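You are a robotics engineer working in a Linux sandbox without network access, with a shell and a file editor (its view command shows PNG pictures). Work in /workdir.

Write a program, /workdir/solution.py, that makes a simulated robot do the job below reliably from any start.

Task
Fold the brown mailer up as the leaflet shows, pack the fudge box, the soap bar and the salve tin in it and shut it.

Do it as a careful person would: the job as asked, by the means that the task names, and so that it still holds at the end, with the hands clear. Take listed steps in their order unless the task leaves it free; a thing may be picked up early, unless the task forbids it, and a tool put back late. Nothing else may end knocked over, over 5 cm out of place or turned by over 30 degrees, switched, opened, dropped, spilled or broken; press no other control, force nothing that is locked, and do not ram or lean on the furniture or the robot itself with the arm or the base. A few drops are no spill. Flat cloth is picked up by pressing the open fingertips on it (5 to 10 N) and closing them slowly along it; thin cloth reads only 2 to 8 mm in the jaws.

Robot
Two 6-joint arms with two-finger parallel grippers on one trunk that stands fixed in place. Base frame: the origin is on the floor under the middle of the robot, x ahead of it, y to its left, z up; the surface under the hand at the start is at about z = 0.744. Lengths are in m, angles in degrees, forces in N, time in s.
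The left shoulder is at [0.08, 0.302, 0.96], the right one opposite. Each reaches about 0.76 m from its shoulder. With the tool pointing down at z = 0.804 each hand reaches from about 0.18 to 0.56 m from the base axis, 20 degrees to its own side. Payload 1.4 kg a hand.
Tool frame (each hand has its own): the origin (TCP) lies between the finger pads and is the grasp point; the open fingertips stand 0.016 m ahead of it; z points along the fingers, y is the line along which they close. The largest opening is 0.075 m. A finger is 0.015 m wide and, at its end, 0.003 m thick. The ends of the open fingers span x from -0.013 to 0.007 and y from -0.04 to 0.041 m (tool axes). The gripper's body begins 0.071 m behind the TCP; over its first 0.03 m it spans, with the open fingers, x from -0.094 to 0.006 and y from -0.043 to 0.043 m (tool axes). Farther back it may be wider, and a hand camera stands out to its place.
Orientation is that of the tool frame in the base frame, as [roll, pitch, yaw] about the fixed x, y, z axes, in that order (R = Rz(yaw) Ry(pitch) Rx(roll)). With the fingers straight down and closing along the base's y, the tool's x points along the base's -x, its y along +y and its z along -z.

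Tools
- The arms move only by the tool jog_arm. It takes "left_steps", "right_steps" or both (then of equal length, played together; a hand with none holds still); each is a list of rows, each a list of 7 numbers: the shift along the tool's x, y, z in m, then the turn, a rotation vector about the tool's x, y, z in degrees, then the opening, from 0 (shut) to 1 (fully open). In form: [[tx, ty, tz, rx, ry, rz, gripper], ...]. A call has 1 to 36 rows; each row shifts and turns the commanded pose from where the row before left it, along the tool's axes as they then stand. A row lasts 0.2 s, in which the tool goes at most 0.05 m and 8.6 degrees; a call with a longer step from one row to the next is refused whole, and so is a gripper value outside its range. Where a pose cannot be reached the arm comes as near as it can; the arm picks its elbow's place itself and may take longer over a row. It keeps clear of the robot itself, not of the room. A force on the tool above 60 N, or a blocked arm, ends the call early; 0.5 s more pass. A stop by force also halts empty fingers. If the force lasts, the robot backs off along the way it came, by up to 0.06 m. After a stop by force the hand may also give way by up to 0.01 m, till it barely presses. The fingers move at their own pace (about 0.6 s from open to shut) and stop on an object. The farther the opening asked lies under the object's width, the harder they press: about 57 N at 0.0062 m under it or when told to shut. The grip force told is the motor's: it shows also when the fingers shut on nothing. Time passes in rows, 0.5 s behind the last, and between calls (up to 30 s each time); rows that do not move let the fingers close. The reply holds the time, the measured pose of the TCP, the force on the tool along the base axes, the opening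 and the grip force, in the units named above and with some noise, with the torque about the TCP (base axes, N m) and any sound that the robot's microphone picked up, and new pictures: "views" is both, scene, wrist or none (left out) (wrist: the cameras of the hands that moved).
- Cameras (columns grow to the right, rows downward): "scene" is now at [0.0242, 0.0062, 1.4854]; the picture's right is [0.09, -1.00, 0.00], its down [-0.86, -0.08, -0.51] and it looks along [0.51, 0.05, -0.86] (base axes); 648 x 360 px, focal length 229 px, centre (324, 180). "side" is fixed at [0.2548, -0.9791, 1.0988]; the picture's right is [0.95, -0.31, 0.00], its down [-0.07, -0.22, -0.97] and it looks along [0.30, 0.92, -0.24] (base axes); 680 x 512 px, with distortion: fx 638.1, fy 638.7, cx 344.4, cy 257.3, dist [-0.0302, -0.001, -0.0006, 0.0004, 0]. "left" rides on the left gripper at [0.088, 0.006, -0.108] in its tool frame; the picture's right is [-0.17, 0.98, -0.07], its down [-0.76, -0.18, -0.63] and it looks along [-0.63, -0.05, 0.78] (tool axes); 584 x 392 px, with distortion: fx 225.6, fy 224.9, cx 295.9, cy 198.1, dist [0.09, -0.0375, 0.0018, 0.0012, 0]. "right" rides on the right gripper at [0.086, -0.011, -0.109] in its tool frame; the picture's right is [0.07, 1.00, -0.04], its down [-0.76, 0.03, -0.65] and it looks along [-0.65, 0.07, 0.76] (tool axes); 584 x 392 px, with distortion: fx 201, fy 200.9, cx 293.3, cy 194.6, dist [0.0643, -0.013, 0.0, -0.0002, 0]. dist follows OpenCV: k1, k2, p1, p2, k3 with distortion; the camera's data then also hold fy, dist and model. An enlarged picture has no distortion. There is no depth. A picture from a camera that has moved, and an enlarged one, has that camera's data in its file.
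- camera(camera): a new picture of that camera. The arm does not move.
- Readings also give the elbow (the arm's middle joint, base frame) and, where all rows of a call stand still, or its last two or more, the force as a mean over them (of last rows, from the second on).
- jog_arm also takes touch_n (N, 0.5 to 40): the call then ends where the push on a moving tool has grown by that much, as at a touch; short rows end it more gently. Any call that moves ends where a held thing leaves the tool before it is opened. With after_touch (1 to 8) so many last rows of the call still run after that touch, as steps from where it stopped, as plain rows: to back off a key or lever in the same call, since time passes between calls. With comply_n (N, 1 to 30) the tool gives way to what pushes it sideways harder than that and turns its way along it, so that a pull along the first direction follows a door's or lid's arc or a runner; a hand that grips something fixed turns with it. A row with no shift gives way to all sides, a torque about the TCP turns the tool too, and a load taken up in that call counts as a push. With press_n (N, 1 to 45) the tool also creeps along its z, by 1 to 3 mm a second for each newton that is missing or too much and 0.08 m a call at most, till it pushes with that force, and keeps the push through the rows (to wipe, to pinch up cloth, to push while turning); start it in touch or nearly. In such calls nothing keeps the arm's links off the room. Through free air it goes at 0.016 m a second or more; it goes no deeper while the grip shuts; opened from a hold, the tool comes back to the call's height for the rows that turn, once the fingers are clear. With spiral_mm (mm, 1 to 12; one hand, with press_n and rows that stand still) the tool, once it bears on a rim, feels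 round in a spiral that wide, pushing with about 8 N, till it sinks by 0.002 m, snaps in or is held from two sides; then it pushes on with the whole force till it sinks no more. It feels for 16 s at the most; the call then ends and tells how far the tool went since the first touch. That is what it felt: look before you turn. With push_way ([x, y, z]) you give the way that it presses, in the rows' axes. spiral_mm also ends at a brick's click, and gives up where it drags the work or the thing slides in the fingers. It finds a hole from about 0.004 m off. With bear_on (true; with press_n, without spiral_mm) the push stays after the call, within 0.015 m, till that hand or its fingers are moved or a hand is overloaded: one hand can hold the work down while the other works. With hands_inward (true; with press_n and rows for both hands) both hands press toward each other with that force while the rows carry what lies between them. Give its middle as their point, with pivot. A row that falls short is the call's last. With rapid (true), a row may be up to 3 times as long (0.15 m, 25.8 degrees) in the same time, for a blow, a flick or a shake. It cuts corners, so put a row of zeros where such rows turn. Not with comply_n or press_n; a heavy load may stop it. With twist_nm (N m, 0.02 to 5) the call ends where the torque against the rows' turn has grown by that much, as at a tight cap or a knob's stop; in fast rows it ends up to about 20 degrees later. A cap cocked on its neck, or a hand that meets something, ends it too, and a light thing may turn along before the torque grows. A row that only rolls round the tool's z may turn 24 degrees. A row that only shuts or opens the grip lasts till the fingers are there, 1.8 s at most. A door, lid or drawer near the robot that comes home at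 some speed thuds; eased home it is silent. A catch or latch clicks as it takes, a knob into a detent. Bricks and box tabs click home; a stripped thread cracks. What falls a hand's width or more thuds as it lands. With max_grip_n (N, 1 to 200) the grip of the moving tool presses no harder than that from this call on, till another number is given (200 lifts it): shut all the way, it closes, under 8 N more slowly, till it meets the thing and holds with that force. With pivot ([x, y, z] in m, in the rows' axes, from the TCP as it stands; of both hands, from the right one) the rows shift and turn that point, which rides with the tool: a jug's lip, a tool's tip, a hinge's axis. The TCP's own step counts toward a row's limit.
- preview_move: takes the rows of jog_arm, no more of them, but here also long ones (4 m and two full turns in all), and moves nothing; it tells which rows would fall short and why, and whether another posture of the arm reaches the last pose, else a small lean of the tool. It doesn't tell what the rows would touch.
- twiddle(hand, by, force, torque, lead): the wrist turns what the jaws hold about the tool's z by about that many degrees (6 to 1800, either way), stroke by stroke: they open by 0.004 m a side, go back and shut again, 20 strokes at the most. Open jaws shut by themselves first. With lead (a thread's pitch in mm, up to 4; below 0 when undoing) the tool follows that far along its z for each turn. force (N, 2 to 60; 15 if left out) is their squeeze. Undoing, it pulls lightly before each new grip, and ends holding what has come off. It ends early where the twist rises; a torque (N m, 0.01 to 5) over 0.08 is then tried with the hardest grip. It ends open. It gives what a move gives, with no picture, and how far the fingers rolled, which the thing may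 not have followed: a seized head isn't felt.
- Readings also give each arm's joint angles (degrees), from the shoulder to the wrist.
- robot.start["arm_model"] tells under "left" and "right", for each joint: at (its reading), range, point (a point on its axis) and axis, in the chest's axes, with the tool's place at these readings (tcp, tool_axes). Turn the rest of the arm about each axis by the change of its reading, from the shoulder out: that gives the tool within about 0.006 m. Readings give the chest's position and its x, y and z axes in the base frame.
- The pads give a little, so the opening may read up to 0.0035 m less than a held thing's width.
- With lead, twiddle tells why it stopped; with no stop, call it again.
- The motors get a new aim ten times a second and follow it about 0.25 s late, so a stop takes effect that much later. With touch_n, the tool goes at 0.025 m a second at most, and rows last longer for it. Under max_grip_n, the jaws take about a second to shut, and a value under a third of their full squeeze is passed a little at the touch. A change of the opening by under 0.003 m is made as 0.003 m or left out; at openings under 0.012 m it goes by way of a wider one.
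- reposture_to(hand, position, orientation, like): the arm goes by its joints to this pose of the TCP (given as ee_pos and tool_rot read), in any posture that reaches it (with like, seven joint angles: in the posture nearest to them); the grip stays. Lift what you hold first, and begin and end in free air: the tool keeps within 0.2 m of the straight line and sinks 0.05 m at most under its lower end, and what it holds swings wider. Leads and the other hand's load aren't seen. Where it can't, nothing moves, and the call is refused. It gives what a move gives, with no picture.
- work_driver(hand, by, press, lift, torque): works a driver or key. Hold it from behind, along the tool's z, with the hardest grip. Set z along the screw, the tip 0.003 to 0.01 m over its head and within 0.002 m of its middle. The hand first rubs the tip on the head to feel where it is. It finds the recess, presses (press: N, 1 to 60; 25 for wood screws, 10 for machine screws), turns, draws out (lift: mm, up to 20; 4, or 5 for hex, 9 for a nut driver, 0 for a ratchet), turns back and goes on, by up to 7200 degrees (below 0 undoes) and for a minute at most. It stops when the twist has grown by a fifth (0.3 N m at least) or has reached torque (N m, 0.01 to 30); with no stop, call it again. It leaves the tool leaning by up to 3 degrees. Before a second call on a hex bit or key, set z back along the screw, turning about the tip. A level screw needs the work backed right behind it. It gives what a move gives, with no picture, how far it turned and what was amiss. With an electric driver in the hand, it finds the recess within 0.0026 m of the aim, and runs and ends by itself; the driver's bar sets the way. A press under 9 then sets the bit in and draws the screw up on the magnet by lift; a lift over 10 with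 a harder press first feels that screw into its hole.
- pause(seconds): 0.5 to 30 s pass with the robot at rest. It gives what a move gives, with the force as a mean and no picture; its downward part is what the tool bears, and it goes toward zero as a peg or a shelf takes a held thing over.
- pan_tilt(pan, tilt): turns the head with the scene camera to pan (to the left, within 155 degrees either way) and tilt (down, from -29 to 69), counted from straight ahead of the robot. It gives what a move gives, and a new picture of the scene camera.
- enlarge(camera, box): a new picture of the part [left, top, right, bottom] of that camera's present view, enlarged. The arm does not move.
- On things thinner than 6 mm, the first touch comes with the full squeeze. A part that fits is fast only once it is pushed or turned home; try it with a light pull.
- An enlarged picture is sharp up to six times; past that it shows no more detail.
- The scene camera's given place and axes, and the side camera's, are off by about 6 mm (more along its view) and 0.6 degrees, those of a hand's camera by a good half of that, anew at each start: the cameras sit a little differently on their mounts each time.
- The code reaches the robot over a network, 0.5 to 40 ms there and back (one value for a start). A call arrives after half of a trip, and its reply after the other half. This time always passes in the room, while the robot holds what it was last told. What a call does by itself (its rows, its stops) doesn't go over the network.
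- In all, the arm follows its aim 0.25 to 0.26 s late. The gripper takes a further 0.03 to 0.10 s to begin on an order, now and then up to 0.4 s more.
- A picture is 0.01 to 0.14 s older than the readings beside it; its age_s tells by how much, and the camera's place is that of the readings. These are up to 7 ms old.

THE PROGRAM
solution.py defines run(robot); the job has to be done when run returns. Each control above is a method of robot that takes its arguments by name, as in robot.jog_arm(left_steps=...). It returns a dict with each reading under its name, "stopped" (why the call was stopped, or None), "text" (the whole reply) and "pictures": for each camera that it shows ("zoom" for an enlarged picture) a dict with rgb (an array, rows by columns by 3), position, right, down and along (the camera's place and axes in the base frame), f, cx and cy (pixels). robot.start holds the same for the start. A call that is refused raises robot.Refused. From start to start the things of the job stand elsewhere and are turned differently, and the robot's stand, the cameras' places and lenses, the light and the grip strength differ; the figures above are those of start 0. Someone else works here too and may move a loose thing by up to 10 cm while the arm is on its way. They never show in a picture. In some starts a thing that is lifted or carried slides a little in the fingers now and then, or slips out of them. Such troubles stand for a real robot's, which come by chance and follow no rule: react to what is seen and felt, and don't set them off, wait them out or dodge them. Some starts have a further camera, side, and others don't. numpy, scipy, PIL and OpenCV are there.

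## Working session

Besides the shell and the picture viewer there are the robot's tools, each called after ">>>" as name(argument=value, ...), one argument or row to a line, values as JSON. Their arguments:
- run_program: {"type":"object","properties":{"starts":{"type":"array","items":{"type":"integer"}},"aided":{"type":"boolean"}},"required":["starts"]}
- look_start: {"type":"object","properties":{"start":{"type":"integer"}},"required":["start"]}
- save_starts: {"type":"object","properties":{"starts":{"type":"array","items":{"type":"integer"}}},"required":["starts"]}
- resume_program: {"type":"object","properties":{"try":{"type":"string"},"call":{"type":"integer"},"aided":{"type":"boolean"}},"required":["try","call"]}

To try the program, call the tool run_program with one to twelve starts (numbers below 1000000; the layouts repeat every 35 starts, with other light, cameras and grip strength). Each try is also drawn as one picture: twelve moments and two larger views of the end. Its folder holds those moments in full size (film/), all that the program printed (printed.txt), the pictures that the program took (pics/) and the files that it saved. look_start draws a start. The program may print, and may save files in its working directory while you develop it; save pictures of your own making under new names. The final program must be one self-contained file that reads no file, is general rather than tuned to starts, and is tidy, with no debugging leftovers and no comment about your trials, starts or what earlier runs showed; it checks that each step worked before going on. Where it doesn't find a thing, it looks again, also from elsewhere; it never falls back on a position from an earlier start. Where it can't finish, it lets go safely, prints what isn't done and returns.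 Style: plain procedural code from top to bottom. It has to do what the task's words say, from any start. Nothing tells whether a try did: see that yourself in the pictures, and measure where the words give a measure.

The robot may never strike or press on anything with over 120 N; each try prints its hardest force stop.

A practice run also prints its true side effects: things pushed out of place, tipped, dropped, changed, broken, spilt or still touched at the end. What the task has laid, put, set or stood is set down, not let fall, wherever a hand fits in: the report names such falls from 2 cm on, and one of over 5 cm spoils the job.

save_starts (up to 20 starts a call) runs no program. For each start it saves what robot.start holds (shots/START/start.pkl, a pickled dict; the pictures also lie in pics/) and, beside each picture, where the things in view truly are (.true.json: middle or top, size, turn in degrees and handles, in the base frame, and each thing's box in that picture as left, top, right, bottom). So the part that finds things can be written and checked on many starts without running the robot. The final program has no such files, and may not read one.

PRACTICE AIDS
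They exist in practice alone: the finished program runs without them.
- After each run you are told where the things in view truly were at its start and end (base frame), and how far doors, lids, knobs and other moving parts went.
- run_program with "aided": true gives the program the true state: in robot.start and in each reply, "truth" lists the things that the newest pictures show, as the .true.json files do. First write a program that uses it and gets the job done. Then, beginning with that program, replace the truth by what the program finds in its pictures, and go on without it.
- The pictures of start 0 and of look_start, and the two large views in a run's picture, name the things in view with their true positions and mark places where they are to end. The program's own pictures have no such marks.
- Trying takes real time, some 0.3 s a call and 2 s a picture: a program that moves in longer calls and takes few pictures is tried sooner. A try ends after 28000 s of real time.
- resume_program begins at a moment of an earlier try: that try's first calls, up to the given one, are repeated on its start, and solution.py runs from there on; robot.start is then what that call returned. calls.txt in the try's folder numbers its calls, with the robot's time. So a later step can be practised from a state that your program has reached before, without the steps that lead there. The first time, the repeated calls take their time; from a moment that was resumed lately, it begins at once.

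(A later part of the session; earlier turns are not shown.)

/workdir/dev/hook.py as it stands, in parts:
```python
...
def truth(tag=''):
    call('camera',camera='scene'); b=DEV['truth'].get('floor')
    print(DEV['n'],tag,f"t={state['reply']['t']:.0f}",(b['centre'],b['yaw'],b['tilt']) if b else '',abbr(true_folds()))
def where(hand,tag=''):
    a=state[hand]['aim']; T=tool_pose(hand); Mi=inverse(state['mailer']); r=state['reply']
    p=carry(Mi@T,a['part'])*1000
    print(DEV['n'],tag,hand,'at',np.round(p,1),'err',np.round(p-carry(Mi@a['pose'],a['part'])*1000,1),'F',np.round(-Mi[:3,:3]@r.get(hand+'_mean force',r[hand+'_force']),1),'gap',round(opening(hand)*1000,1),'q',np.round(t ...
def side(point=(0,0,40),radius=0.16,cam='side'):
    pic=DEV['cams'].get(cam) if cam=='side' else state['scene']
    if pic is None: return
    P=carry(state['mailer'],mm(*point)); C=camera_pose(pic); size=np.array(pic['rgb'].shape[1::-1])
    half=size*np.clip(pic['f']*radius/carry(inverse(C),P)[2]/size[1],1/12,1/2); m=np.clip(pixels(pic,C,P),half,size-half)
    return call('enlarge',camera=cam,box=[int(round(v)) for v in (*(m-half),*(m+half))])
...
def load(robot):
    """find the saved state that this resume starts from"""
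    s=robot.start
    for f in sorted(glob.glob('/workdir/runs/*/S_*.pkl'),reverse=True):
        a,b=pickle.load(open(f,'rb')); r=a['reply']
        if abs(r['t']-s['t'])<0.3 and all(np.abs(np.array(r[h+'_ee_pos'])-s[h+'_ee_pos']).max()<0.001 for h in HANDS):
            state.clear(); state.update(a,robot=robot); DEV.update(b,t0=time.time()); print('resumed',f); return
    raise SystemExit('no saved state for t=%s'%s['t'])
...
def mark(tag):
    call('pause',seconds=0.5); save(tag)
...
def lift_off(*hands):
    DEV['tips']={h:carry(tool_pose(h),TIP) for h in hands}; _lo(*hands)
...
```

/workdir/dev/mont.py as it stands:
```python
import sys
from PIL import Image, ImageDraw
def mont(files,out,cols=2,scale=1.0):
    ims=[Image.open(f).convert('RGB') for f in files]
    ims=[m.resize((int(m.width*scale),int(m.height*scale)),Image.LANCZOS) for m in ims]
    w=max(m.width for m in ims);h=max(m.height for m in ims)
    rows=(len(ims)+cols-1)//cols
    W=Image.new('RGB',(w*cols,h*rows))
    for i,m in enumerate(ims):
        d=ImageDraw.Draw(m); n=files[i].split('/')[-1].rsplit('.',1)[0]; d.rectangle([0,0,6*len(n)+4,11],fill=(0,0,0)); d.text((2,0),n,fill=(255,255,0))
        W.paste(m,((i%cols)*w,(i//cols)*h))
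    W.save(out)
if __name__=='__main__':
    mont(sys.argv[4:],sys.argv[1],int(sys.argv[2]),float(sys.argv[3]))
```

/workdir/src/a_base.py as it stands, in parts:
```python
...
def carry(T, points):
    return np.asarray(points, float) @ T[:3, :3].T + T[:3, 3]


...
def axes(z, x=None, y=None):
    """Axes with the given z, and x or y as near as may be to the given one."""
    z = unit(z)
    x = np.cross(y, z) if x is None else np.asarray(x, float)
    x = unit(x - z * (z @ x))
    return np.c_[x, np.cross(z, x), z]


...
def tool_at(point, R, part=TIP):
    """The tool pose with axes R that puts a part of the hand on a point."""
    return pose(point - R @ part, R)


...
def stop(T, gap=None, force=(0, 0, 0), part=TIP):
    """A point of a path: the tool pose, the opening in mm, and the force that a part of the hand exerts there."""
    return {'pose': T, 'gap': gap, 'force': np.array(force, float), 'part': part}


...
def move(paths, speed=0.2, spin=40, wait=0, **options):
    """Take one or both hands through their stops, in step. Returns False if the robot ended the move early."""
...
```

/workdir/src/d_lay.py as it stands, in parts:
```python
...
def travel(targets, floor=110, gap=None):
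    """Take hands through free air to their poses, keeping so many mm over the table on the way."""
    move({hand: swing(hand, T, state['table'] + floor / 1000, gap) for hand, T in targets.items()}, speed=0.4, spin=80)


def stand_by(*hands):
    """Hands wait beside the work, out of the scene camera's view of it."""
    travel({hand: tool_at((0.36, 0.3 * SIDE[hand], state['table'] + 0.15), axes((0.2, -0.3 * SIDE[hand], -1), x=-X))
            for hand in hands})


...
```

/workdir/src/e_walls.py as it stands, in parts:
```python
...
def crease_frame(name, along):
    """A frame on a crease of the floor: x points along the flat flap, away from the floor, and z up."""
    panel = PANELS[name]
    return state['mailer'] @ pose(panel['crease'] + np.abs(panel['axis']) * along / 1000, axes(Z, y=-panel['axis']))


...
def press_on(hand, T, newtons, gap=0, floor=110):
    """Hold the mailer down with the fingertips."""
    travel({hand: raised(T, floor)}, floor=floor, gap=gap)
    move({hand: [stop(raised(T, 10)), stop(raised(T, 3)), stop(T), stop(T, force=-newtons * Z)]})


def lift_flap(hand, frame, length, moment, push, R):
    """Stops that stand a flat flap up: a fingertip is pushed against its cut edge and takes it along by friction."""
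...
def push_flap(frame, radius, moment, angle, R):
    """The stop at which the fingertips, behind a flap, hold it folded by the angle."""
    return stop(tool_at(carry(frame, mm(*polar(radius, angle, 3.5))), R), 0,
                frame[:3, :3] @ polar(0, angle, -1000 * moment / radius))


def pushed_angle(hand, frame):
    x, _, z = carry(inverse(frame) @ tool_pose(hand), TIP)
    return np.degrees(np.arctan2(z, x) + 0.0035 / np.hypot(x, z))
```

```bash
cd /workdir && cat src/b_model.py
```

```text
# ---------------------------------------------------------------- the mailer

CARD = 0.003
ACROSS = {'left': -1.0, 'right': 1.0}
ALONG = {'front': -1.0, 'back': 1.0}


def cut_panels():
    """The die-cut: for each panel its parent, a point of its crease, the way it points and its outline."""
    def both(half):
        return half + [(-x, y) for x, y in half[::-1]]

    panels = {
        'floor': (None, (0, 0), Y, both([(98.3, -59), (98.3, 59)])),
        'front wall': ('floor', (0, -59), -Y, both([(95.3, -123.6), (95.3, -59)])),
        'back wall': ('floor', (0, 59), Y, both([(95.3, 59), (95.3, 124)])),
        'lid': ('back wall', (0, 124), Y, both([(87.3, 124), (87.3, 238.6)])),
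        'tuck': ('lid', (0, 238.6), Y, both([(82.5, 238.6), (82.5, 277.6), (79.6, 286.4), (72.2, 293.8), (63.4, 296.7)])),
    }
    for side, s in ACROSS.items():
        ear = [(95.3, 62.3), (146, 62.3), (150, 66.3), (150, 106), (125, 119.5), (95.3, 121.7)]
        for name, parent, crease, outline in (
                ('front ear', 'front wall', 95.3, [(x, -y) for x, y in ear[::-1]]),
                ('back ear', 'back wall', 95.3, ear),
                ('outer wall', 'floor', 98.3, [(98.3, -60.3), (163.3, -60.3), (163.3, 60.3), (98.3, 60.3)]),
                ('wall top', side + ' outer wall', 163.3, [(163.3, -56), (170.2, -56), (170.2, 56), (163.3, 56)]),
                ('inner wall', side + ' wall top', 170.2, [(170.2, -55.7), (233, -53), (233, 53), (170.2, 55.7)]),
                ('front tab', side + ' inner wall', 233, [(233, -41.5), (236, -41.5), (236, -20.5), (233, -20.5)]),
                ('back tab', side + ' inner wall', 233, [(233, 20.5), (236, 20.5), (236, 41.5), (233, 41.5)]),
                ('wing', 'lid', 87.3, [(87.3, 126.5), (95, 128), (105, 132), (115, 139), (125, 149), (135, 162),
                                       (143, 175), (143, 211.5), (87.3, 231.3)])):
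            panels[side + ' ' + name] = (parent, (s * crease, 0), s * X, [(s * x, y) for x, y in outline][::int(s)])
    return {name: {'parent': parent, 'crease': mm(*crease, 1.5), 'axis': np.cross(way, Z),
                   'outline': mm(*[(x, y, 1.5) for x, y in outline])}
            for name, (parent, crease, way, outline) in panels.items()}


PANELS = cut_panels()


def within(name, points, margin=0.0):
    """Which points of the flat blank's plane lie in a panel."""
    corners = PANELS[name]['outline']
    outward = unit(np.cross(np.roll(corners, -1, 0) - corners, Z))
    return (points @ outward.T - (corners * outward).sum(1) < margin).all(-1)


def cut_edges():
    """Points along the cut edges of the flat blank, their outward directions and their panels."""
    points, outward, owners = [], [], []
    for name, panel in PANELS.items():
        for a, b in zip(panel['outline'], np.roll(panel['outline'], -1, 0)):
            count = int(np.linalg.norm(b - a) / 0.005)
            points += [a + (b - a) * (i + 0.5) / count for i in range(count)]
            outward += [unit(np.cross(b - a, Z))] * count
            owners += [name] * count
    points, outward, owners = np.array(points), np.array(outward), np.array(owners)
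    crease = np.any([within(name, points + 0.001 * outward) for name in PANELS], 0)
    notch = np.linalg.norm(points - mm(0, -123.6, 1.5), axis=1) < 0.012
    return points[~crease & ~notch], outward[~crease & ~notch], owners[~crease & ~notch]


EDGE_POINTS, EDGE_OUTWARD, EDGE_OWNERS = cut_edges()


def panel_poses(place, folds):
    """For each panel, the pose that carries it from the flat blank to where it is now."""
    poses = {None: place}
    for name, panel in PANELS.items():
        poses[name] = poses[panel['parent']]
        if folds.get(name):
            poses[name] = poses[name] @ about(panel['crease'], panel['axis'], folds[name])
    return poses


# ---------------------------------------------------------------- seeing

def camera_pose(picture):
    return pose(picture['position'], axes(picture['along'], x=picture['right']))


def pixels(picture, camera, points):
    seen = carry(inverse(camera), points)
    x, y = seen[..., 0] / np.maximum(seen[..., 2], 0.001), seen[..., 1] / np.maximum(seen[..., 2], 0.001)
    if picture.get('dist') is not None:
        k1, k2, p1, p2, k3 = picture['dist']
        x, y = np.clip(x, -5, 5), np.clip(y, -5, 5)
        r = np.minimum(x * x + y * y, 3)
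        x, y = x * k + 2 * p1 * x * y + p2 * (r + 2 * x * x), y * k + p1 * (r + 2 * y * y) + 2 * p2 * x * y
    return np.stack([picture['f'] * x + picture['cx'], picture.get('fy', picture['f']) * y + picture['cy']], -1)


def colours_at(picture, places):
    return cv2.remap(picture['rgb'].astype(np.float32), places.astype(np.float32), None, cv2.INTER_LINEAR)


def warmth(rgb):
    """Above 0 on the brown card, below 0 on the blue table."""
    return (rgb[..., 0] - rgb[..., 2]) / (rgb[..., 0] + rgb[..., 2] + 10)


def table_grid(cell):
    x, y = np.meshgrid(np.arange(0, 1.1, cell), np.arange(-0.9, 0.9, cell), indexing='ij')
    return np.stack([x, y, np.full(x.shape, state['table'])], -1)


def scene_picture():
    state['scene'] = call('camera', camera='scene')['pictures']['scene']
    return state['scene'], camera_pose(state['scene']) @ state['head']


def close_up(point, radius):
    """An enlarged scene picture of the ball round a point, and its camera's true pose."""
    scene = state['scene']
    camera = camera_pose(scene) @ state['head']
    size = np.array(scene['rgb'].shape[1::-1])
    half = size * np.clip(scene['f'] * radius / carry(inverse(camera), point)[2] / size[1], 1 / 12, 1 / 2)
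    middle = np.clip(pixels(scene, camera, point), half, size - half)
    box = [int(round(v)) for v in (*(middle - half), *(middle + half))]
    picture = call('enlarge', camera='scene', box=box)['pictures']['zoom']
    return picture, camera @ inverse(camera_pose(scene)) @ camera_pose(picture)


def spot_blank(picture, camera):
    """The flat blank's rough pose, by sliding its shape over a view from above; None if it isn't there."""
    grid = table_grid(0.005)
    view = np.clip(warmth(colours_at(picture, pixels(picture, camera, grid))), -0.15, 0.2)
    x, y = np.meshgrid(np.arange(-56, 57) * 0.005, np.arange(-56, 57) * 0.005, indexing='ij')
    flat = np.stack([x, y + 0.06, 0 * x], -1)
    shape = np.any([within(name, flat, 0.001) for name in PANELS], 0).astype(np.float32)
    rim = shape - 0.7 * cv2.erode(shape, np.ones((11, 11)))
    ring = cv2.dilate(shape, np.ones((11, 11))) - shape
    best, found = 0.15, None
    for yaw in range(0, 360, 3):
        stencil = cv2.warpAffine(rim / rim.sum() - ring / ring.sum(), cv2.getRotationMatrix2D((56, 56), yaw, 1), x.shape)
        score = cv2.filter2D(view, -1, stencil, borderType=cv2.BORDER_CONSTANT)
        if score.max() > best:
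            best = score.max()
            found = pose(grid[np.unravel_index(score.argmax(), score.shape)], turn(Z, yaw)) @ pose(mm(0, -60, 0))
    return found


def blank_outline(picture, camera, place, reach):
    """Points of the flat blank's outline, the way across it in the picture, and where card meets table there."""
    free = ~np.any([within(name, EDGE_POINTS + 0.008 * EDGE_OUTWARD) for name in PANELS], 0)
    points, outward = EDGE_POINTS[free], EDGE_OUTWARD[free]
    camera = inverse(place) @ camera
    points[:, 2] = np.where(((camera[:3, 3] - points) * outward).sum(1) > 0, 0, CARD)
    start = pixels(picture, camera, points)
    across = unit(pixels(picture, camera, points + 0.001 * np.cross(Z, outward)) - start + 1e-9) @ [[0, 1], [-1, 0]]
    steps = np.arange(-reach - 4, reach + 4.1, 0.5)
    rgb = colours_at(picture, start[:, None] + steps[:, None] * across[:, None])
    means = np.lib.stride_tricks.sliding_window_view(warmth(rgb), 8, 1).mean(2)
    inner, outer = means[:, :-8], means[:, 8:]
    score = np.where((inner > 0.08) & (outer < -0.04), inner - outer, 0)
    good = (score.max(1) > 0) & (unit(points - camera[:3, 3]) @ camera[:3, 2] > cos(54))
    first = score.argmax(1)
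    ramp = np.take_along_axis(rgb[..., 0] - rgb[..., 2], first[:, None] + np.arange(16), 1)
    high, low = ramp[:, :3].mean(1, keepdims=True), ramp[:, -3:].mean(1, keepdims=True)
    shift = steps[first + 3] - 0.25 + 0.5 * np.clip((ramp[:, 3:-3] - low) / np.maximum(high - low, 1), 0, 1).sum(1)
    return points[good], across[good], (start + shift[:, None] * across)[good]


def fit_outline(picture, poses, count, reaches):
    """Fit the numbers from which poses() makes the camera's and the flat blank's pose; None if they won't fit."""
    values = np.zeros(count)
    for reach in reaches:
        points, across, found = blank_outline(picture, *poses(values), reach)
        if len(points) < 50:
            return None

        def misses(v):
            camera, place = poses(v)
            return np.r_[((pixels(picture, camera, carry(place, points)) - found) * across).sum(1), 5 * v]

        fit = least_squares(misses, values, loss='soft_l1', f_scale=max(0.4, reach / 10), x_scale=0.02)
        values = fit.x
    return poses(values) if np.median(np.abs(fit.fun)) < 0.6 else None


def locate_blank():
    """Find the flat blank with the scene camera."""
    for _ in range(3):
        rough = spot_blank(*scene_picture())
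        if rough is not None:
            picture, camera = close_up(carry(rough, mm(0, 60, 0)), 0.26)
            fit = fit_outline(picture, lambda v: (camera, rough @ nudge([v[0], v[1], 0, 0, 0, v[2]])), 3, (14, 6, 3))
            if fit is not None:
                state['mailer'] = fit[1]
                return
    require(False, 'the flat mailer cannot be found')


def survey():
    """Find the blank, and from its known shape the table's height and how the scene camera truly sits."""
    state.update(table=0.744, head=np.eye(4), folds={})
    for pan in (0, 20, -20):
        state['scene'] = call('pan_tilt', pan=pan, tilt=60)['pictures']['scene']
        rough = spot_blank(state['scene'], camera_pose(state['scene']))
        if rough is None:
            continue
        picture, told = close_up(carry(rough, mm(0, 60, 0)), 0.26)
        fit = fit_outline(picture, lambda v: (told, rough @ nudge(v)), 6, (16, 8, 3, 3))
        if fit is not None:
            level = pose(fit[1][:3, 3], axes(Z, x=fit[1][:3, 0]))
            head = camera_pose(state['scene'])
            state.update(mailer=level, table=level[2, 3], head=inverse(head) @ level @ inverse(fit[1]) @ head)
            return
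    require(False, 'the flat mailer cannot be found')


# ---------------------------------------------------------------- calibrating the arms on the flat blank

def viewpoints(hand, count):
    """Tool poses that show the blank to the hand camera and differ as much as may be, in a short round."""
    random, poses = np.random.default_rng(0), []
    middle = carry(state['mailer'], mm(0, 60, 0))
    for _ in range(1500):
        pointing = (random.uniform(-0.5, 1.2), -SIDE[hand] * random.uniform(-0.5, 1.4), -1)
        spot = (random.uniform(0.3, 0.52), SIDE[hand] * random.uniform(-0.08, 0.24), 0)
        T = tool_at(spot, axes(pointing, x=(*random.normal(size=2), 0)))
        T[2, 3] += state['table'] + random.uniform(0.08, 0.14) - carry(T, HAND_CORNERS)[:, 2].min()
        lens, sight = carry(T, mm(90, 0, -110)), T[:3, :3] @ unit((-0.35, 0, 0.9))
        if min(lens[0], carry(T, mm(-44, 0, -160))[0]) > 0.24 and sight[2] < -0.55 and leeway(hand, T) > 8:
            poses.append((np.linalg.norm(lens + sight * (middle[2] - lens[2]) / sight[2] - middle), T))
    poses = [T for _, T in sorted(poses, key=lambda entry: entry[0])[:100]]
    angles = np.array([true_angles(hand, T) * (2, 2, 2, 1, 1, 0.6) for T in poses])
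    apart = np.linalg.norm(angles[:, None] - angles, axis=2)
    chosen = [int(angles[:, 5].argmin())]
    while len(chosen) < count:
        chosen.append(int(apart[chosen].min(0).argmax()))
    tour = [chosen.pop(0)]
    while chosen:
        tour.append(chosen.pop(apart[tour[-1], chosen].argmin()))
    return [poses[i] for i in tour]


def fit_arm(hand, sightings):
    """The errors of an arm's base, joint zeros and camera mount that explain where its camera was seen to be."""
    spread = np.array([0.012, 0.008, 0.008] + [0.012] * 3 + [0.1, 1, 1, 3, 2, 3] + [0.003, 0.003, 0.005] + [0.005] * 3)
    foot = pose((0.06, 0.3 * SIDE[hand], 0.96))

    def arm(v):
        v = v * spread
        return {'base': foot @ nudge(v[:6]) @ inverse(foot), 'zeros': v[6:12], 'mount': nudge(v[12:])}

    def misses(v):
        guess = arm(v)
        gaps = [offset(true_pose(hand, q, guess), camera @ inverse(mount @ guess['mount']))
                for q, mount, camera in sightings]
        return np.r_[(np.array(gaps) / [[0.0006], [0.0025]]).ravel(), v]

    fit = least_squares(misses, least_squares(misses, np.zeros(18), ftol=1e-3).x, loss='soft_l1', f_scale=2, ftol=1e-3)
    require(np.median(np.abs(fit.fun)) < 2.5, f'the {hand} arm cannot be calibrated')
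    return arm(fit.x)


def hand_camera(hand):
    """The hand camera's picture in the last reply, and that camera's true pose."""
    picture = state['reply']['pictures'][hand]
    return picture, tool_pose(hand) @ inverse(read_pose(hand)) @ camera_pose(picture) @ state[hand]['mount']


def calibrate(hand):
    """Look at the blank from many sides, and learn from that where the arm truly is."""
    for _ in range(3):
        place, sightings = state['mailer'], []
        for T in viewpoints(hand, 12):
            move({hand: swing(hand, T, state['table'] + 0.08)}, speed=0.4, spin=100, wait=0.4, views='wrist')
            picture = state['reply']['pictures'][hand]
            told = camera_pose(picture)
            fit = fit_outline(picture, lambda v: (told @ nudge(v), place), 6, (45, 30, 15, 6, 3, 3))
            if fit is not None:
                sightings.append((joint_angles(hand, read_pose(hand)), inverse(read_pose(hand)) @ told, fit[0]))
        park()
        locate_blank()
        if len(sightings) >= 7 and np.linalg.norm(offset(place, state['mailer'])[0]) < 0.002:
            state[hand].update(fit_arm(hand, sightings))
            state[hand]['aim'] = stop(true_pose(hand, joint_angles(hand, state[hand]['order']), state[hand]), 75)
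            return
    require(False, f'the {hand} arm cannot be calibrated')
```

```bash
cd /workdir && cat src/d_lay.py src/e_walls.py dev/hook.py solution.py dev/v.sh dev/tr.py
```

```text
# ---------------------------------------------------------------- laying the blank square before the robot

def on(x, y, z):
    """A place on the mailer, in mm, as a point in the room."""
    return carry(state['mailer'], mm(x, y, z))


def raised(T, height):
    return pose(mm(0, 0, height)) @ T


def travel(targets, floor=110, gap=None):
    """Take hands through free air to their poses, keeping so many mm over the table on the way."""
    move({hand: swing(hand, T, state['table'] + floor / 1000, gap) for hand, T in targets.items()}, speed=0.4, spin=80)


def stand_by(*hands):
    """Hands wait beside the work, out of the scene camera's view of it."""
    travel({hand: tool_at((0.36, 0.3 * SIDE[hand], state['table'] + 0.15), axes((0.2, -0.3 * SIDE[hand], -1), x=-X))
            for hand in hands})


def lift_off(*hands):
    """Hands stop pressing, where they have got to, and rise."""
    move({hand: [stop(tool_pose(hand)), stop(raised(tool_pose(hand), 50))] for hand in hands}, speed=0.12)


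def pressing_axes(hand, points):
    """The most upright tool axes with which the fingertips get to all these points; None if there are none."""
    out = unit((np.mean(points, 0) - (0.06, 0.3 * SIDE[hand], 0)) * (1, 1, 0))
    for tilt in (20, 30, 40, 50):
        R = axes(out * sin(tilt) - Z * cos(tilt), x=-X if tilt < 45 else SIDE[hand] * np.cross(out, Z))
        poses = [tool_at(point, R) for point in points]
        if carry(poses[0], HAND_CORNERS[HAND_CORNERS[:, 2] < 0])[:, 2].min() > state['table'] + 0.006:
            if all(leeway(hand, raised(T, up)) > 8 for T in poses for up in (-20, 50)):
                return R
    return None


def slide_blank(spots, goal):
    """Press fingertips on spots of the blank and slide it to a pose. False if they don't reach."""
    start = state['mailer'] @ pose(mm(0, 25, 0))
    steps = [between(start, goal @ pose(mm(0, 25, 0)), u) @ inverse(start) for u in np.linspace(0, 1, 9)]
    tracks = {hand: [carry(step, spot) for step in steps] for hand, spot in spots.items()}
    tools = {hand: pressing_axes(hand, track) for hand, track in tracks.items()}
    if any(R is None for R in tools.values()):
        return False
    paths = {}
    for hand, track in tracks.items():
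        poses = [tool_at(point, tools[hand]) for point in track]
        pulls = 3.5 * unit(np.gradient(track, axis=0) + 1e-9) - 5 * Z
        paths[hand] = [stop(poses[0]), stop(poses[0], force=-5 * Z)] + [stop(T, force=F) for T, F in zip(poses, pulls)]
    travel({hand: raised(path[0]['pose'], 50) for hand, path in paths.items()}, floor=50, gap=0)
    move(paths, speed=0.1)
    for _ in range(2):
        lags = {hand: (track[-1] - carry(tool_pose(hand), TIP)) * (1, 1, 0) for hand, track in tracks.items()}
        move({hand: [stop(pose(lag) @ state[hand]['aim']['pose'], force=state[hand]['aim']['force'])]
              for hand, lag in lags.items()}, speed=0.05)
    lift_off(*spots)
    stand_by(*spots)
    return True


def lay_square():
    goal = pose((0.38, -0.02, state['table']), turn(Z, -35))
    for _ in range(10):
        locate_blank()
        shift, spin = offset(state['mailer'], goal)
        left = np.degrees(spin[2])
        if np.linalg.norm(shift) < 0.015 and abs(left) < 5:
            return
        stroke = left / np.ceil(abs(left) / 65 + 1e-9)
        hub = carry(goal, mm(0, 25, 0))
        spread = turn(Z, -stroke / 2) @ mm(0, 105, 0)
        if not slide_blank({hand: on(0, 25, 3) + SIDE[hand] * spread for hand in HANDS},
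                           pose(hub, turn(Z, stroke) @ state['mailer'][:3, :3]) @ pose(mm(0, -25, 0))):
            hand = 'left' if on(0, 60, 0)[1] > 0 else 'right'
            require(slide_blank({hand: on(0, 60, 3)}, pose(hub - on(0, 25, 0)) @ state['mailer']), 'the mailer is out of reach')
    require(False, 'the flat mailer cannot be laid square')


# ---------------------------------------------------------------- folding

CREASE = 1.15   # the moment that folds a crease, N m for each metre of it


def way(x, y, z):
    """A direction in the mailer's frame, as one in the room."""
    return state['mailer'][:3, :3] @ (x, y, z)


def crease_frame(name, along):
    """A frame on a crease of the floor: x points along the flat flap, away from the floor, and z up."""
    panel = PANELS[name]
    return state['mailer'] @ pose(panel['crease'] + np.abs(panel['axis']) * along / 1000, axes(Z, y=-panel['axis']))


def polar(radius, angle, behind=0.0):
    """In a crease's frame, the point so far out on a flap that is folded by the angle, and so far behind it."""
    return np.array([radius * cos(angle) + behind * sin(angle), 0, radius * sin(angle) - behind * cos(angle)])


def press_on(hand, T, newtons, gap=0, floor=110):
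    """Hold the mailer down with the fingertips."""
    travel({hand: raised(T, floor)}, floor=floor, gap=gap)
    move({hand: [stop(raised(T, 10)), stop(raised(T, 3)), stop(T), stop(T, force=-newtons * Z)]})


def lift_flap(hand, frame, length, moment, push, R):
    """Stops that stand a flat flap up: a fingertip is pushed against its cut edge and takes it along by friction."""
    def touch(place, force=(0, 0, 0)):
        return stop(tool_at(carry(frame, mm(*place)), R), 0, frame[:3, :3] @ force)

    need = 1000 * moment / length
    path = [touch((length + 12, 0, 25)), touch((length + 12, 0, 5)), touch((length + 11, 0, -2), (0, 0, -2)),
            touch((length + 3, 0, -2), (-push / 2, 0, -2)), touch((length + 2, 0, -2), (-push, 0, -2)),
            touch((length + 2, 0, -2), (-push, 0, 0))]
    for angle in np.r_[0, 2, 4, 7, np.arange(10, 91, 5)]:
        up = need * np.interp(angle, (0, 30, 60), (1, 0.4, 0))
        inward = need + (push - need) * np.interp(angle, (10, 50), (1, 0))
        lower = np.interp(angle, (45, 90), (0, 15))
        path.append(touch(polar(length, angle, 1.5) + (2, 0, -lower), (-inward, 0, up)))
    return path


def push_flap(frame, radius, moment, angle, R):
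    """The stop at which the fingertips, behind a flap, hold it folded by the angle."""
    return stop(tool_at(carry(frame, mm(*polar(radius, angle, 3.5))), R), 0,
                frame[:3, :3] @ polar(0, angle, -1000 * moment / radius))


def pushed_angle(hand, frame):
    x, _, z = carry(inverse(frame) @ tool_pose(hand), TIP)
    return np.degrees(np.arctan2(z, x) + 0.0035 / np.hypot(x, z))
# dev harness: exec'd by the dev solution.py
import glob,pickle,time,os,traceback
for _f in sorted(glob.glob('/workdir/src/*.py')): exec(compile(open(_f).read(),_f,'exec'))
np.set_printoptions(precision=4,suppress=True,linewidth=170)
DEV={'n':0,'truth':{},'t0':time.time()}
_call=call
def short(n): return n.replace('brown mailer ','').replace('brown mailer','floor').replace('lid wing','wing').replace('tuck flap','tuck')
def call(name,**kw):
    r=_call(name,**kw); DEV['n']+=1; DEV['last']=r
    DEV['truth'].update({short(t['name']):t for t in r.get('truth') or []})
    if name in('jog_arm','pause'):
        odd=[l for l in r['text'].split('\n') if not l.startswith(('t:','left_','right_','chest','head','left joints','right joints'))]
        if odd or r['stopped']: print(DEV['n'],'NOTE',str(odd)[:230],r['stopped'])
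    return r
def true_folds(): return {k:v['now'] for k,v in DEV['truth'].items() if 'now' in v}
def abbr(d): return ' '.join(''.join(w[0] for w in k.split())+f'={v:.0f}' for k,v in d.items() if abs(v)>0.9)
def truth(tag=''):
    call('camera',camera='scene'); b=DEV['truth'].get('floor')
    print(DEV['n'],tag,f"t={state['reply']['t']:.0f}",(b['centre'],b['yaw'],b['tilt']) if b else '',abbr(true_folds()))
def where(hand,tag=''):
    a=state[hand]['aim']; T=tool_pose(hand); Mi=inverse(state['mailer']); r=state['reply']
    p=carry(Mi@T,a['part'])*1000
    print(DEV['n'],tag,hand,'at',np.round(p,1),'err',np.round(p-carry(Mi@a['pose'],a['part'])*1000,1),'F',np.round(-Mi[:3,:3]@r.get(hand+'_mean force',r[hand+'_force']),1),'gap',round(opening(hand)*1000,1),'q',np.round(true_angles(hand,T)))
def side(point=(0,0,40),radius=0.16,cam='side'):
    pic=DEV['cams'].get(cam) if cam=='side' else state['scene']
    if pic is None: return
    P=carry(state['mailer'],mm(*point)); C=camera_pose(pic); size=np.array(pic['rgb'].shape[1::-1])
    half=size*np.clip(pic['f']*radius/carry(inverse(C),P)[2]/size[1],1/12,1/2); m=np.clip(pixels(pic,C,P),half,size-half)
    return call('enlarge',camera=cam,box=[int(round(v)) for v in (*(m-half),*(m+half))])
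def save(tag):
    pickle.dump(({k:v for k,v in state.items() if k!='robot'},DEV),open(f"S_{tag}.pkl",'wb')); print('SAVED',tag,'at call',DEV['n'],f"t={state['reply']['t']:.0f} real={time.time()-DEV['t0']:.0f}")
def load(robot):
    """find the saved state that this resume starts from"""
    s=robot.start
    for f in sorted(glob.glob('/workdir/runs/*/S_*.pkl'),reverse=True):
        a,b=pickle.load(open(f,'rb')); r=a['reply']
        if abs(r['t']-s['t'])<0.3 and all(np.abs(np.array(r[h+'_ee_pos'])-s[h+'_ee_pos']).max()<0.001 for h in HANDS):
            state.clear(); state.update(a,robot=robot); DEV.update(b,t0=time.time()); print('resumed',f); return
    raise SystemExit('no saved state for t=%s'%s['t'])
def begin(robot):
    DEV['cams']=robot.start['pictures']; take_over(robot)
def mark(tag):
    call('pause',seconds=0.5); save(tag)
_lb=locate_blank
def locate_blank():
    _lb(); M=state['mailer']; print(DEV['n'],'blank',np.round(M[:2,3]*1000),round(heading(M[:,0]),1),end=' | ')
_fa=fit_arm
def fit_arm(hand,s):
    a=_fa(hand,s); e=np.array([np.concatenate(offset(true_pose(hand,q,a),c@inverse(m@a['mount']))) for q,m,c in s]); print(hand,len(s),'rms',np.round(e.std(0)[:3]*1000,1)); return a
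_lo=lift_off
def lift_off(*hands):
    DEV['tips']={h:carry(tool_pose(h),TIP) for h in hands}; _lo(*hands)
_sb=slide_blank
def slide_blank(spots,goal):
    M0=state['mailer']; r=_sb(spots,goal)
    if r: _lb(); print('slip',[round(1000*np.linalg.norm((carry(state['mailer']@inverse(M0),p)-DEV['tips'][h])[:2])) for h,p in spots.items()])
    return r
exec(open('/workdir/dev/hook.py').read())
def run(robot):
    load(robot)
    press_on('left',tool_at(on(0,30,3),axes(way(0,-1,-1),x=way(-1,0,0))),22,floor=50)
    h='right'; F=crease_frame('front wall',25); lean=lambda t:axes(way(0,sin(t),-cos(t)),x=way(-1,0,0))
    path=lift_flap(h,F,64.6,0.22,8,lean(9))
    travel({h:raised(path[0]['pose'],30)},floor=50,gap=0)
    for a,b in ((0,6),(6,11),(11,17),(17,27)):
        move({h:path[a:b]}); where(h); truth(f'{pushed_angle(h,F):.0f}'); side((0,-50,40))
    move({h:[push_flap(F,50,0.22,a,lean(9+(a-90)/5)) for a in range(95,146,5)]}); where(h); truth(f'{pushed_angle(h,F):.0f}'); side((0,-50,40))
    move({h:[push_flap(F,50,0.22,a,lean(9+(a-90)/5)) for a in (150,)]},wait=1); where(h); truth(f'{pushed_angle(h,F):.0f}'); side((0,-50,40))
    move({h:[push_flap(F,50,0,a,lean(20)) for a in range(145,59,-10)]}); lift_off('left','right'); stand_by('left','right'); truth('rest'); side((0,0,30),0.2,'scene')
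    mark('front')
#!/bin/bash
# v.sh cols scale [grep] [sed range] [run]
R=${5:-$(ls -d /workdir/runs/* | tail -1)}
rm -f /workdir/pics/m.png
python3 /workdir/dev/mont.py /workdir/pics/m.png $1 $2 $(ls $R/pics/*.png | grep -v /000_ | grep -E "${3:-.}" | sed -n "${4:-p}")
import json,glob,pickle
def truth(s):
    T={}
    for f in sorted(glob.glob(f'/workdir/shots/{s}/pics/*.true.json')):
        for t in json.load(open(f))['things']:
            T[t['name']]=t
    return T
```

```bash
cd /workdir && ls runs && ls runs/024_start8 runs/024_start8/pics && cat runs/024_start8/printed.txt | head -40; ls start0 start0/pics
```

```text
002_start1
004_start0
005_start0
006_start0
007_start0
008_start0
009_start0
010_start8
011_start8
012_start8
013_start8
014_start8
015_start8
016_start8
017_start8
018_start14
018_start26
019_start8
020_start8
021_start8
022_start14
022_start16
022_start21
022_start22
022_start27
022_start28
022_start33
022_start34
022_start5
022_start7
023_start5
023_start8
024_start8
runs/024_start8:
S_front.pkl
calls.txt
film
film.png
pics
printed.txt
solution.py

runs/024_start8/pics:
093_scene.json
093_scene.png
094_zoom.json
094_zoom.png
096_scene.json
096_scene.png
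097_zoom.json
097_zoom.png
099_scene.json
099_scene.png
100_zoom.json
100_zoom.png
102_scene.json
102_scene.png
103_zoom.json
103_zoom.png
105_scene.json
105_scene.png
106_zoom.json
106_zoom.png
108_scene.json
108_scene.png
109_zoom.json
109_zoom.png
113_scene.json
113_scene.png
114_zoom.json
114_zoom.png
resumed /workdir/runs/023_start8/S_square.pkl
73  right at [ 45.3 -68.6  21. ] err [20.3 57.  21.5] F [-0.9  0.7  0.1] gap 0.0 q [ 22.  27. 126.   9.  81.  54.]
74 73 t=111 ([0.384, -0.029, 0.74], -31.0, 0) 
76  right at [ 45.2 -58.1  42.4] err [20.2 66.8 31.2] F [ 0.  -1.4  0.5] gap 0.0 q [ 22.  24. 126.   9.  78.  55.]
77 96 t=112 ([0.384, -0.029, 0.74], -31.0, 0) 
79  right at [ 35.5 -73.9  57.6] err [10.5 37.6 15.8] F [2.1 2.8 0.4] gap 0.0 q [ 23.  21. 122.  22.  81.  55.]
80 79 t=114 ([0.384, -0.029, 0.74], -31.0, 0) 
82  right at [ 31.2 -36.4  60. ] err [ 6.2 26.1  8.9] F [ 2.8  4.3 -0.3] gap 0.0 q [ 28.  28. 111.  28.  83.  59.]
83 114 t=117 ([0.384, -0.029, 0.74], -31.0, 0) 
85  right at [ 25.6 -15.4  29.4] err [ 0.6  4.6 -3.7] F [-0.6  0.4  0. ] gap 0.0 q [ 28.  32. 115.  15.  80.  61.]
86 151 t=120 ([0.384, -0.029, 0.74], -31.0, 0) 
88  right at [ 24.7 -17.   22.2] err [-0.3  0.5 -7.3] F [-0.6 -0.9 -0.3] gap 0.0 q [ 28.  33. 117.  13.  80.  61.]
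89 158 t=121 ([0.384, -0.029, 0.74], -31.0, 0) 
94 rest t=128 ([0.384, -0.029, 0.74], -31.0, 0) 
SAVED front at call 96 t=129 real=42
start0:
pics

start0/pics:
000_left.json
000_left.png
000_right.json
000_right.png
000_scene.json
000_scene.png
000_side.json
000_side.png
```

View /workdir/start0/pics/000_scene.png

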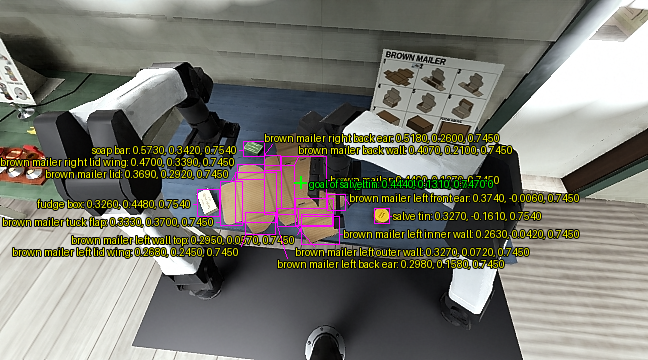

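View /workdir/start0/pics/000_side.png

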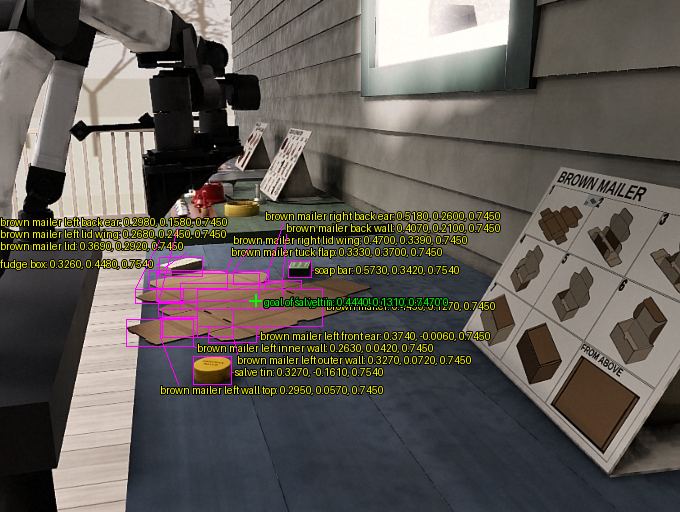

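```bash
cd /workdir && cat > solution.py <<'EOF'
exec(open('/workdir/dev/hook.py').read())
def run(robot):
    load(robot)
    press_on('left',tool_at(on(0,30,3),axes(way(0,-1,-1),x=way(-1,0,0))),22,floor=50); where('left')
    h='right'; F=crease_frame('front wall',30); lean=lambda t:axes(way(0,sin(t),-cos(t)),x=way(-1,0,0))
    R=lean(5)
    def touch(place, force=(0, 0, 0)):
        return stop(tool_at(carry(F, mm(*place)), R), 0, F[:3, :3] @ force)
    L=64.6
    travel({h:touch((L+10,0,50))['pose']},floor=50,gap=0)
    mark('pre')
    move({h:[touch((L+10,0,6))]},speed=0.1); where(h,'above')
    move({h:[touch((L+10,0,-1.5),(0,0,-3))]},speed=0.03); where(h,'down'); side((30,-125,5),0.03)
    move({h:[touch((L+2,0,-1.5),(-3,0,-2))]},speed=0.01); where(h,'in3'); side((30,-125,5),0.03)
    for f in (4,5,6,7,8):
        move({h:[touch((L+2,0,-1.5),(-f,0,-2))]},speed=0.01); where(h,f'in{f}')
    side((30,-125,5),0.03)
    for u in (0,1,2,3,4):
        move({h:[touch((L+2,0,-1.5),(-8,0,u))]},speed=0.01); where(h,f'up{u}')
    side((30,-125,5),0.03); truth()
EOF
```

```text
(no output)
```

>>> resume_program(
  try="023_start8",
  call=69,
  aided=true,
)

```text
start 8: the program ran to its end; ended at 121 s after 22 calls; force stops 0; side effects: farm box is still touched; farm box front is still touched; picture: runs/025_start8/film.png
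truly, at the start (base frame, m): brown mailer middle [0.368, 0.042, 0.74], turned 1.0 degrees; fudge box middle [0.269, 0.498, 0.75], turned 164.0 degrees; brown mailer inside top [0.368, 0.046, 0.742], turned 1.0 degrees; soap bar middle [0.511, 0.309, 0.749], turned 45.0 degrees; salve tin middle [0.492, -0.259, 0.748], turned 139.0 degrees; brown mailer left front ear middle [0.248, -0.05, 0.74], turned to -0.0 degrees (shut 90.0, open 0.0); brown mailer left outer wall middle [0.237, 0.04, 0.74], turned to -0.0 degrees (shut 90.0, open 0.0); brown mailer front wall middle [0.369, -0.049, 0.74], turned to 0.0 degrees (shut 90.0, open 0.0); brown mailer left wall top middle [0.201, 0.039, 0.74], turned to -0.0 degrees (shut 90.0, open 0.0); brown mailer left inner wall middle [0.166, 0.038, 0.74], turned to -0.0 degrees (shut 90.0, open 0.0); brown mailer left back ear middle [0.245, 0.13, 0.74], turned to 0.0 degrees (shut 90.0, open 0.0); brown mailer lid middle [0.364, 0.223, 0.74], turned to -0.0 degrees (shut 90.0, open 0.0); brown mailer back wall middle [0.366, 0.134, 0.74], turned to -0.0 degrees (shut 90.0, open 0.0); brown mailer left lid wing middle [0.253, 0.222, 0.74], turned to 0.0 degrees (shut 90.0, open 0.0); brown mailer tuck flap middle [0.363, 0.31, 0.74], turned to -0.0 degrees (shut 90.0, open 0.0); brown mailer right front ear middle [0.491, -0.046, 0.74], turned to -0.0 degrees (shut 90.0, open 0.0)
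truly, at the end (base frame, m): brown mailer middle [0.38, -0.033, 0.74], turned -31.0 degrees; fudge box middle [0.269, 0.498, 0.75], turned 164.0 degrees; brown mailer inside top [0.382, -0.03, 0.742], turned -31.0 degrees; soap bar middle [0.525, 0.309, 0.749], turned 51.0 degrees; salve tin middle [0.492, -0.259, 0.748], turned 139.0 degrees; brown mailer front wall middle [0.332, -0.111, 0.741], turned to 0.7 degrees (shut 90.0, open 0.0); brown mailer back wall middle [0.428, 0.045, 0.74], turned to 0.0 degrees (shut 90.0, open 0.0); brown mailer right front ear middle [0.436, -0.174, 0.741], turned to 0.1 degrees (shut 90.0, open 0.0); brown mailer left back ear middle [0.324, 0.107, 0.74], turned to 0.1 degrees (shut 90.0, open 0.0); brown mailer left outer wall middle [0.268, 0.035, 0.74], turned to 0.0 degrees (shut 90.0, open 0.0); brown mailer right back ear middle [0.531, -0.02, 0.74], turned to 0.0 degrees (shut 90.0, open 0.0); brown mailer right outer wall middle [0.492, -0.102, 0.74], turned to 0.0 degrees (shut 90.0, open 0.0); brown mailer lid middle [0.475, 0.121, 0.74], turned to -0.0 degrees (shut 90.0, open 0.0); brown mailer left front ear middle [0.23, -0.047, 0.741], turned to 0.0 degrees (shut 90.0, open 0.0); brown mailer left wall top middle [0.238, 0.054, 0.74], turned to 0.0 degrees (shut 90.0, open 0.0); brown mailer right wall top middle [0.522, -0.121, 0.74], turned to -0.0 degrees (shut 90.0, open 0.0)
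truly, parts that move: brown mailer left front ear turns from 90 (shut) to 0 (open) degrees: -0 at the start, -0 to -0 on the way, 0 at the end; brown mailer left outer wall turns from 90 (shut) to 0 (open) degrees: -0 at the start, -0 to -0 on the way, 0 at the end; brown mailer front wall turns from 90 (shut) to 0 (open) degrees: 0 at the start, 0 to 0.7 on the way, 0.7 at the end; brown mailer left wall top turns from 90 (shut) to 0 (open) degrees: -0 at the start, -0 to -0 on the way, 0 at the end; brown mailer left inner wall turns from 90 (shut) to 0 (open) degrees: -0 at the start, -0 to -0 on the way, 0 at the end; brown mailer left back ear turns from 90 (shut) to 0 (open) degrees: 0 at the start, 0 to 0.1 on the way, 0.1 at the end; brown mailer lid turns from 90 (shut) to 0 (open) degrees: -0 at the start, -0 to -0 on the way, -0 at the end; brown mailer back wall turns from 90 (shut) to 0 (open) degrees: -0 at the start, -0 to -0 on the way, 0 at the end
resumed /workdir/runs/023_start8/S_square.pkl
71  left at [-1.6 27.9 -2.2] err [-1.6 -2.1 -5.2] F [  1.    2.5 -22.3] gap 0.0 q [27. 71. 59. 56. 46. -7.]
SAVED pre at call 73 t=110 real=8
74 above right at [  27.3 -134.4    6.7] err [-2.7 -0.8 -0.8] F [ 1.8  0.7 -1.6] gap 0.0 q [ 21.  28. 126.  23.  87.  52.]
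75 down right at [  26.8 -137.8   -0.5] err [-3.2 -4.2 -0.5] F [-1.4 -0.8 -7.2] gap 0.0 q [ 21.  29. 126.  23.  87.  52.]
77 in3 right at [  31.3 -124.6    0.7] err [1.3 1.  0.7] F [ 0.8  5.6 -5.2] gap 0.0 q [ 22.  30. 125.  22.  87.  53.]
79 in4 right at [  31.6 -124.5    1.1] err [1.6 1.1 1.1] F [ 0.4  6.  -1.6] gap 0.0 q [ 22.  30. 124.  22.  87.  53.]
80 in5 right at [  31.9 -124.     0.7] err [1.9 1.6 0.7] F [ 0.4  8.3 -3. ] gap 0.0 q [ 22.  30. 124.  22.  87.  53.]
81 in6 right at [  32.2 -123.7    1. ] err [2.2 1.9 1. ] F [ 0.7  6.1 -2.8] gap 0.0 q [ 22.  30. 124.  22.  87.  53.]
82 in7 right at [  32.6 -123.5    1.3] err [2.6 2.1 1.3] F [-0.6  4.9 -1. ] gap 0.0 q [ 22.  30. 124.  22.  87.  53.]
83 in8 right at [  32.8 -123.2    1.3] err [2.8 2.4 1.3] F [-0.4  8.9 -3.8] gap 0.0 q [ 22.  30. 124.  22.  87.  53.]
85 up0 right at [  33.  -123.2    1.5] err [3.  2.4 1.5] F [-0.4  9.1 -0.4] gap 0.0 q [ 22.  30. 124.  22.  87.  53.]
86 up1 right at [  32.9 -123.     1.9] err [2.9 2.6 1.9] F [ 0.6  8.4 -0.9] gap 0.0 q [ 22.  30. 124.  22.  87.  53.]
87 up2 right at [  32.9 -122.9    1.9] err [2.9 2.7 1.9] F [-1.3  8.2  0.2] gap 0.0 q [ 22.  30. 124.  22.  87.  53.]
88 up3 right at [  33.1 -122.8    2.2] err [3.1 2.8 2.2] F [-1.8  7.3  0.4] gap 0.0 q [ 22.  30. 124.  22.  87.  53.]
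89 up4 right at [  33.  -122.7    2.5] err [3.  2.9 2.5] F [-0.4  9.7  0.7] gap 0.0 q [ 22.  30. 124.  23.  87.  53.]
91  t=121 ([0.38, -0.033, 0.74], -31.0, 0)
```

```bash
cd /workdir && cat > solution.py <<'EOF'
exec(open('/workdir/dev/hook.py').read())
def run(robot):
    load(robot)
    h='right'; F=crease_frame('front wall',30); lean=lambda t:axes(way(0,sin(t),-cos(t)),x=way(-1,0,0))
    R=lean(5)
    def touch(place, force=(0, 0, 0)):
        return stop(tool_at(carry(F, mm(*place)), R), 0, F[:3, :3] @ force)
    L=64.6
    move({h:[touch((L+10,0,6))]},speed=0.1)
    move({h:[touch((L+10,0,-1.5),(0,0,-1.5)),touch((L+10,0,-1.5),(0,0,-1.5)),touch((L+2,0,-1.5),(-3,0,-1.5))]+[touch((L+2,0,-1.5),(-f,0,-1.5)) for f in (4,6,8)]},speed=0.015); where(h,'in')
    path=lift_flap(h,F,64.6,0.22,8,R)
    for a,b in ((6,11),(11,17),(17,27)):
        move({h:path[a:b]}); where(h); truth(f'{pushed_angle(h,F):.0f}'); side((0,-50,40),0.1)
    move({h:[push_flap(F,50,0.22,a,lean(9+(a-90)/5)) for a in range(95,146,5)]}); where(h); truth(f'{pushed_angle(h,F):.0f}'); side((0,-50,40),0.1)
    move({h:[push_flap(F,50,0.22,a,lean(9+(a-90)/5)) for a in (150,)]},wait=1); where(h); truth(f'{pushed_angle(h,F):.0f}'); side((0,-50,40),0.1)
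    move({h:[push_flap(F,50,0,a,lean(20)) for a in range(145,59,-10)]}); lift_off('left','right'); stand_by('left','right'); truth('rest'); side((0,0,30),0.2,'scene')
    mark('front')
EOF
```

```text
(no output)
```

>>> resume_program(
  try="025_start8",
  call=73,
  aided=true,
)

```text
start 8: the program ran to its end; ended at 131 s after 23 calls; force stops 0; side effects: none; picture: runs/026_start8/film.png
truly, at the start (base frame, m): brown mailer middle [0.368, 0.042, 0.74], turned 1.0 degrees; fudge box middle [0.269, 0.498, 0.75], turned 164.0 degrees; brown mailer inside top [0.368, 0.046, 0.742], turned 1.0 degrees; soap bar middle [0.511, 0.309, 0.749], turned 45.0 degrees; salve tin middle [0.492, -0.259, 0.748], turned 139.0 degrees; brown mailer left front ear middle [0.248, -0.05, 0.74], turned to -0.0 degrees (shut 90.0, open 0.0); brown mailer left outer wall middle [0.237, 0.04, 0.74], turned to -0.0 degrees (shut 90.0, open 0.0); brown mailer front wall middle [0.369, -0.049, 0.74], turned to 0.0 degrees (shut 90.0, open 0.0); brown mailer left wall top middle [0.201, 0.039, 0.74], turned to -0.0 degrees (shut 90.0, open 0.0); brown mailer left inner wall middle [0.166, 0.038, 0.74], turned to -0.0 degrees (shut 90.0, open 0.0); brown mailer left back ear middle [0.245, 0.13, 0.74], turned to 0.0 degrees (shut 90.0, open 0.0); brown mailer lid middle [0.364, 0.223, 0.74], turned to -0.0 degrees (shut 90.0, open 0.0); brown mailer back wall middle [0.366, 0.134, 0.74], turned to -0.0 degrees (shut 90.0, open 0.0); brown mailer left lid wing middle [0.253, 0.222, 0.74], turned to 0.0 degrees (shut 90.0, open 0.0); brown mailer tuck flap middle [0.363, 0.31, 0.74], turned to -0.0 degrees (shut 90.0, open 0.0); brown mailer right front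 ear middle [0.491, -0.046, 0.74], turned to -0.0 degrees (shut 90.0, open 0.0)
truly, at the end (base frame, m): brown mailer middle [0.38, -0.034, 0.74], turned -31.0 degrees; fudge box middle [0.269, 0.498, 0.75], turned 164.0 degrees; brown mailer inside top [0.382, -0.03, 0.742], turned -31.0 degrees; soap bar middle [0.525, 0.309, 0.749], turned 51.0 degrees; salve tin middle [0.492, -0.259, 0.748], turned 139.0 degrees; brown mailer left lid wing middle [0.38, 0.18, 0.74], turned to 0.1 degrees (shut 90.0, open 0.0); brown mailer right front ear middle [0.436, -0.174, 0.74], turned to 0.1 degrees (shut 90.0, open 0.0); brown mailer left back ear middle [0.324, 0.107, 0.74], turned to 0.1 degrees (shut 90.0, open 0.0); brown mailer tuck flap middle [0.52, 0.195, 0.74], turned to 0.0 degrees (shut 90.0, open 0.0); brown mailer front wall middle [0.332, -0.112, 0.74], turned to 0.0 degrees (shut 90.0, open 0.0); brown mailer lid middle [0.475, 0.121, 0.74], turned to -0.0 degrees (shut 90.0, open 0.0); brown mailer right outer wall middle [0.492, -0.102, 0.74], turned to 0.0 degrees (shut 90.0, open 0.0); brown mailer right wall top middle [0.522, -0.121, 0.74], turned to -0.0 degrees (shut 90.0, open 0.0); brown mailer back wall middle [0.428, 0.044, 0.74], turned to 0.0 degrees (shut 90.0, open 0.0); brown mailer right inner wall middle [0.552, -0.139, 0.74], turned to 0.0 degrees (shut 90.0, open 0.0); brown mailer left inner wall middle [0.208, 0.072, 0.74], turned to 0.0 degrees (shut 90.0, open 0.0)
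truly, parts that move: brown mailer left front ear turns from 90 (shut) to 0 (open) degrees: -0 at the start, -0 to -0 on the way, 0 at the end; brown mailer left outer wall turns from 90 (shut) to 0 (open) degrees: -0 at the start, -0 to -0 on the way, 0 at the end; brown mailer front wall turns from 90 (shut) to 0 (open) degrees: 0 at the start, 0 to 10.2 on the way, 0 at the end; brown mailer left wall top turns from 90 (shut) to 0 (open) degrees: -0 at the start, -0 to -0 on the way, 0 at the end; brown mailer left inner wall turns from 90 (shut) to 0 (open) degrees: -0 at the start, -0 to -0 on the way, 0 at the end; brown mailer left back ear turns from 90 (shut) to 0 (open) degrees: 0 at the start, 0 to 0.1 on the way, 0.1 at the end; brown mailer lid turns from 90 (shut) to 0 (open) degrees: -0 at the start, -0 to -0 on the way, -0 at the end; brown mailer back wall turns from 90 (shut) to 0 (open) degrees: -0 at the start, -0 to -0 on the way, 0 at the end
resumed /workdir/runs/025_start8/S_pre.pkl
75 in right at [  32.1 -123.2    0.9] err [2.1 2.4 0.9] F [-0.9  9.8 -3.4] gap 0.0 q [ 22.  30. 124.  22.  87.  53.]
76  right at [  32.4 -122.    13.3] err [2.4 2.9 2.1] F [0.  8.  2.7] gap 0.0 q [ 22.  28. 123.  25.  87.  53.]
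77 14 t=115 ([0.38, -0.034, 0.74], -31.0, 0) fw=10
79  right at [ 39.5 -74.9  54. ] err [ 9.5 36.6 12.1] F [0.4 0.  0.3] gap 0.0 q [ 24.  24. 118.  27.  84.  56.]
80 77 t=117 ([0.38, -0.034, 0.74], -31.0, 0) 
82  right at [ 35.1 -36.2  58.7] err [ 5.1 26.3  7.6] F [ 3.8  4.1 -0.4] gap 0.0 q [ 28.  30. 106.  34.  85.  60.]
83 115 t=119 ([0.38, -0.034, 0.74], -31.0, 0) 
85  right at [ 29.4 -15.4  28.8] err [-0.6  4.6 -4.2] F [-0.5  0.3 -1.6] gap 0.0 q [ 28.  32. 115.  15.  80.  61.]
86 152 t=122 ([0.38, -0.034, 0.74], -31.0, 0) 
88  right at [ 28.4 -17.1  22.8] err [-1.6  0.4 -6.8] F [ 0.3  0.4 -1. ] gap 0.0 q [ 28.  33. 116.  14.  79.  61.]
89 157 t=124 ([0.38, -0.034, 0.74], -31.0, 0) 
94 rest t=130 ([0.38, -0.034, 0.74], -31.0, 0) 
SAVED front at call 96 t=131 real=35
```

```bash
cd /workdir && dev/v.sh 3 0.7 zoom
```

```text
(no output)
```

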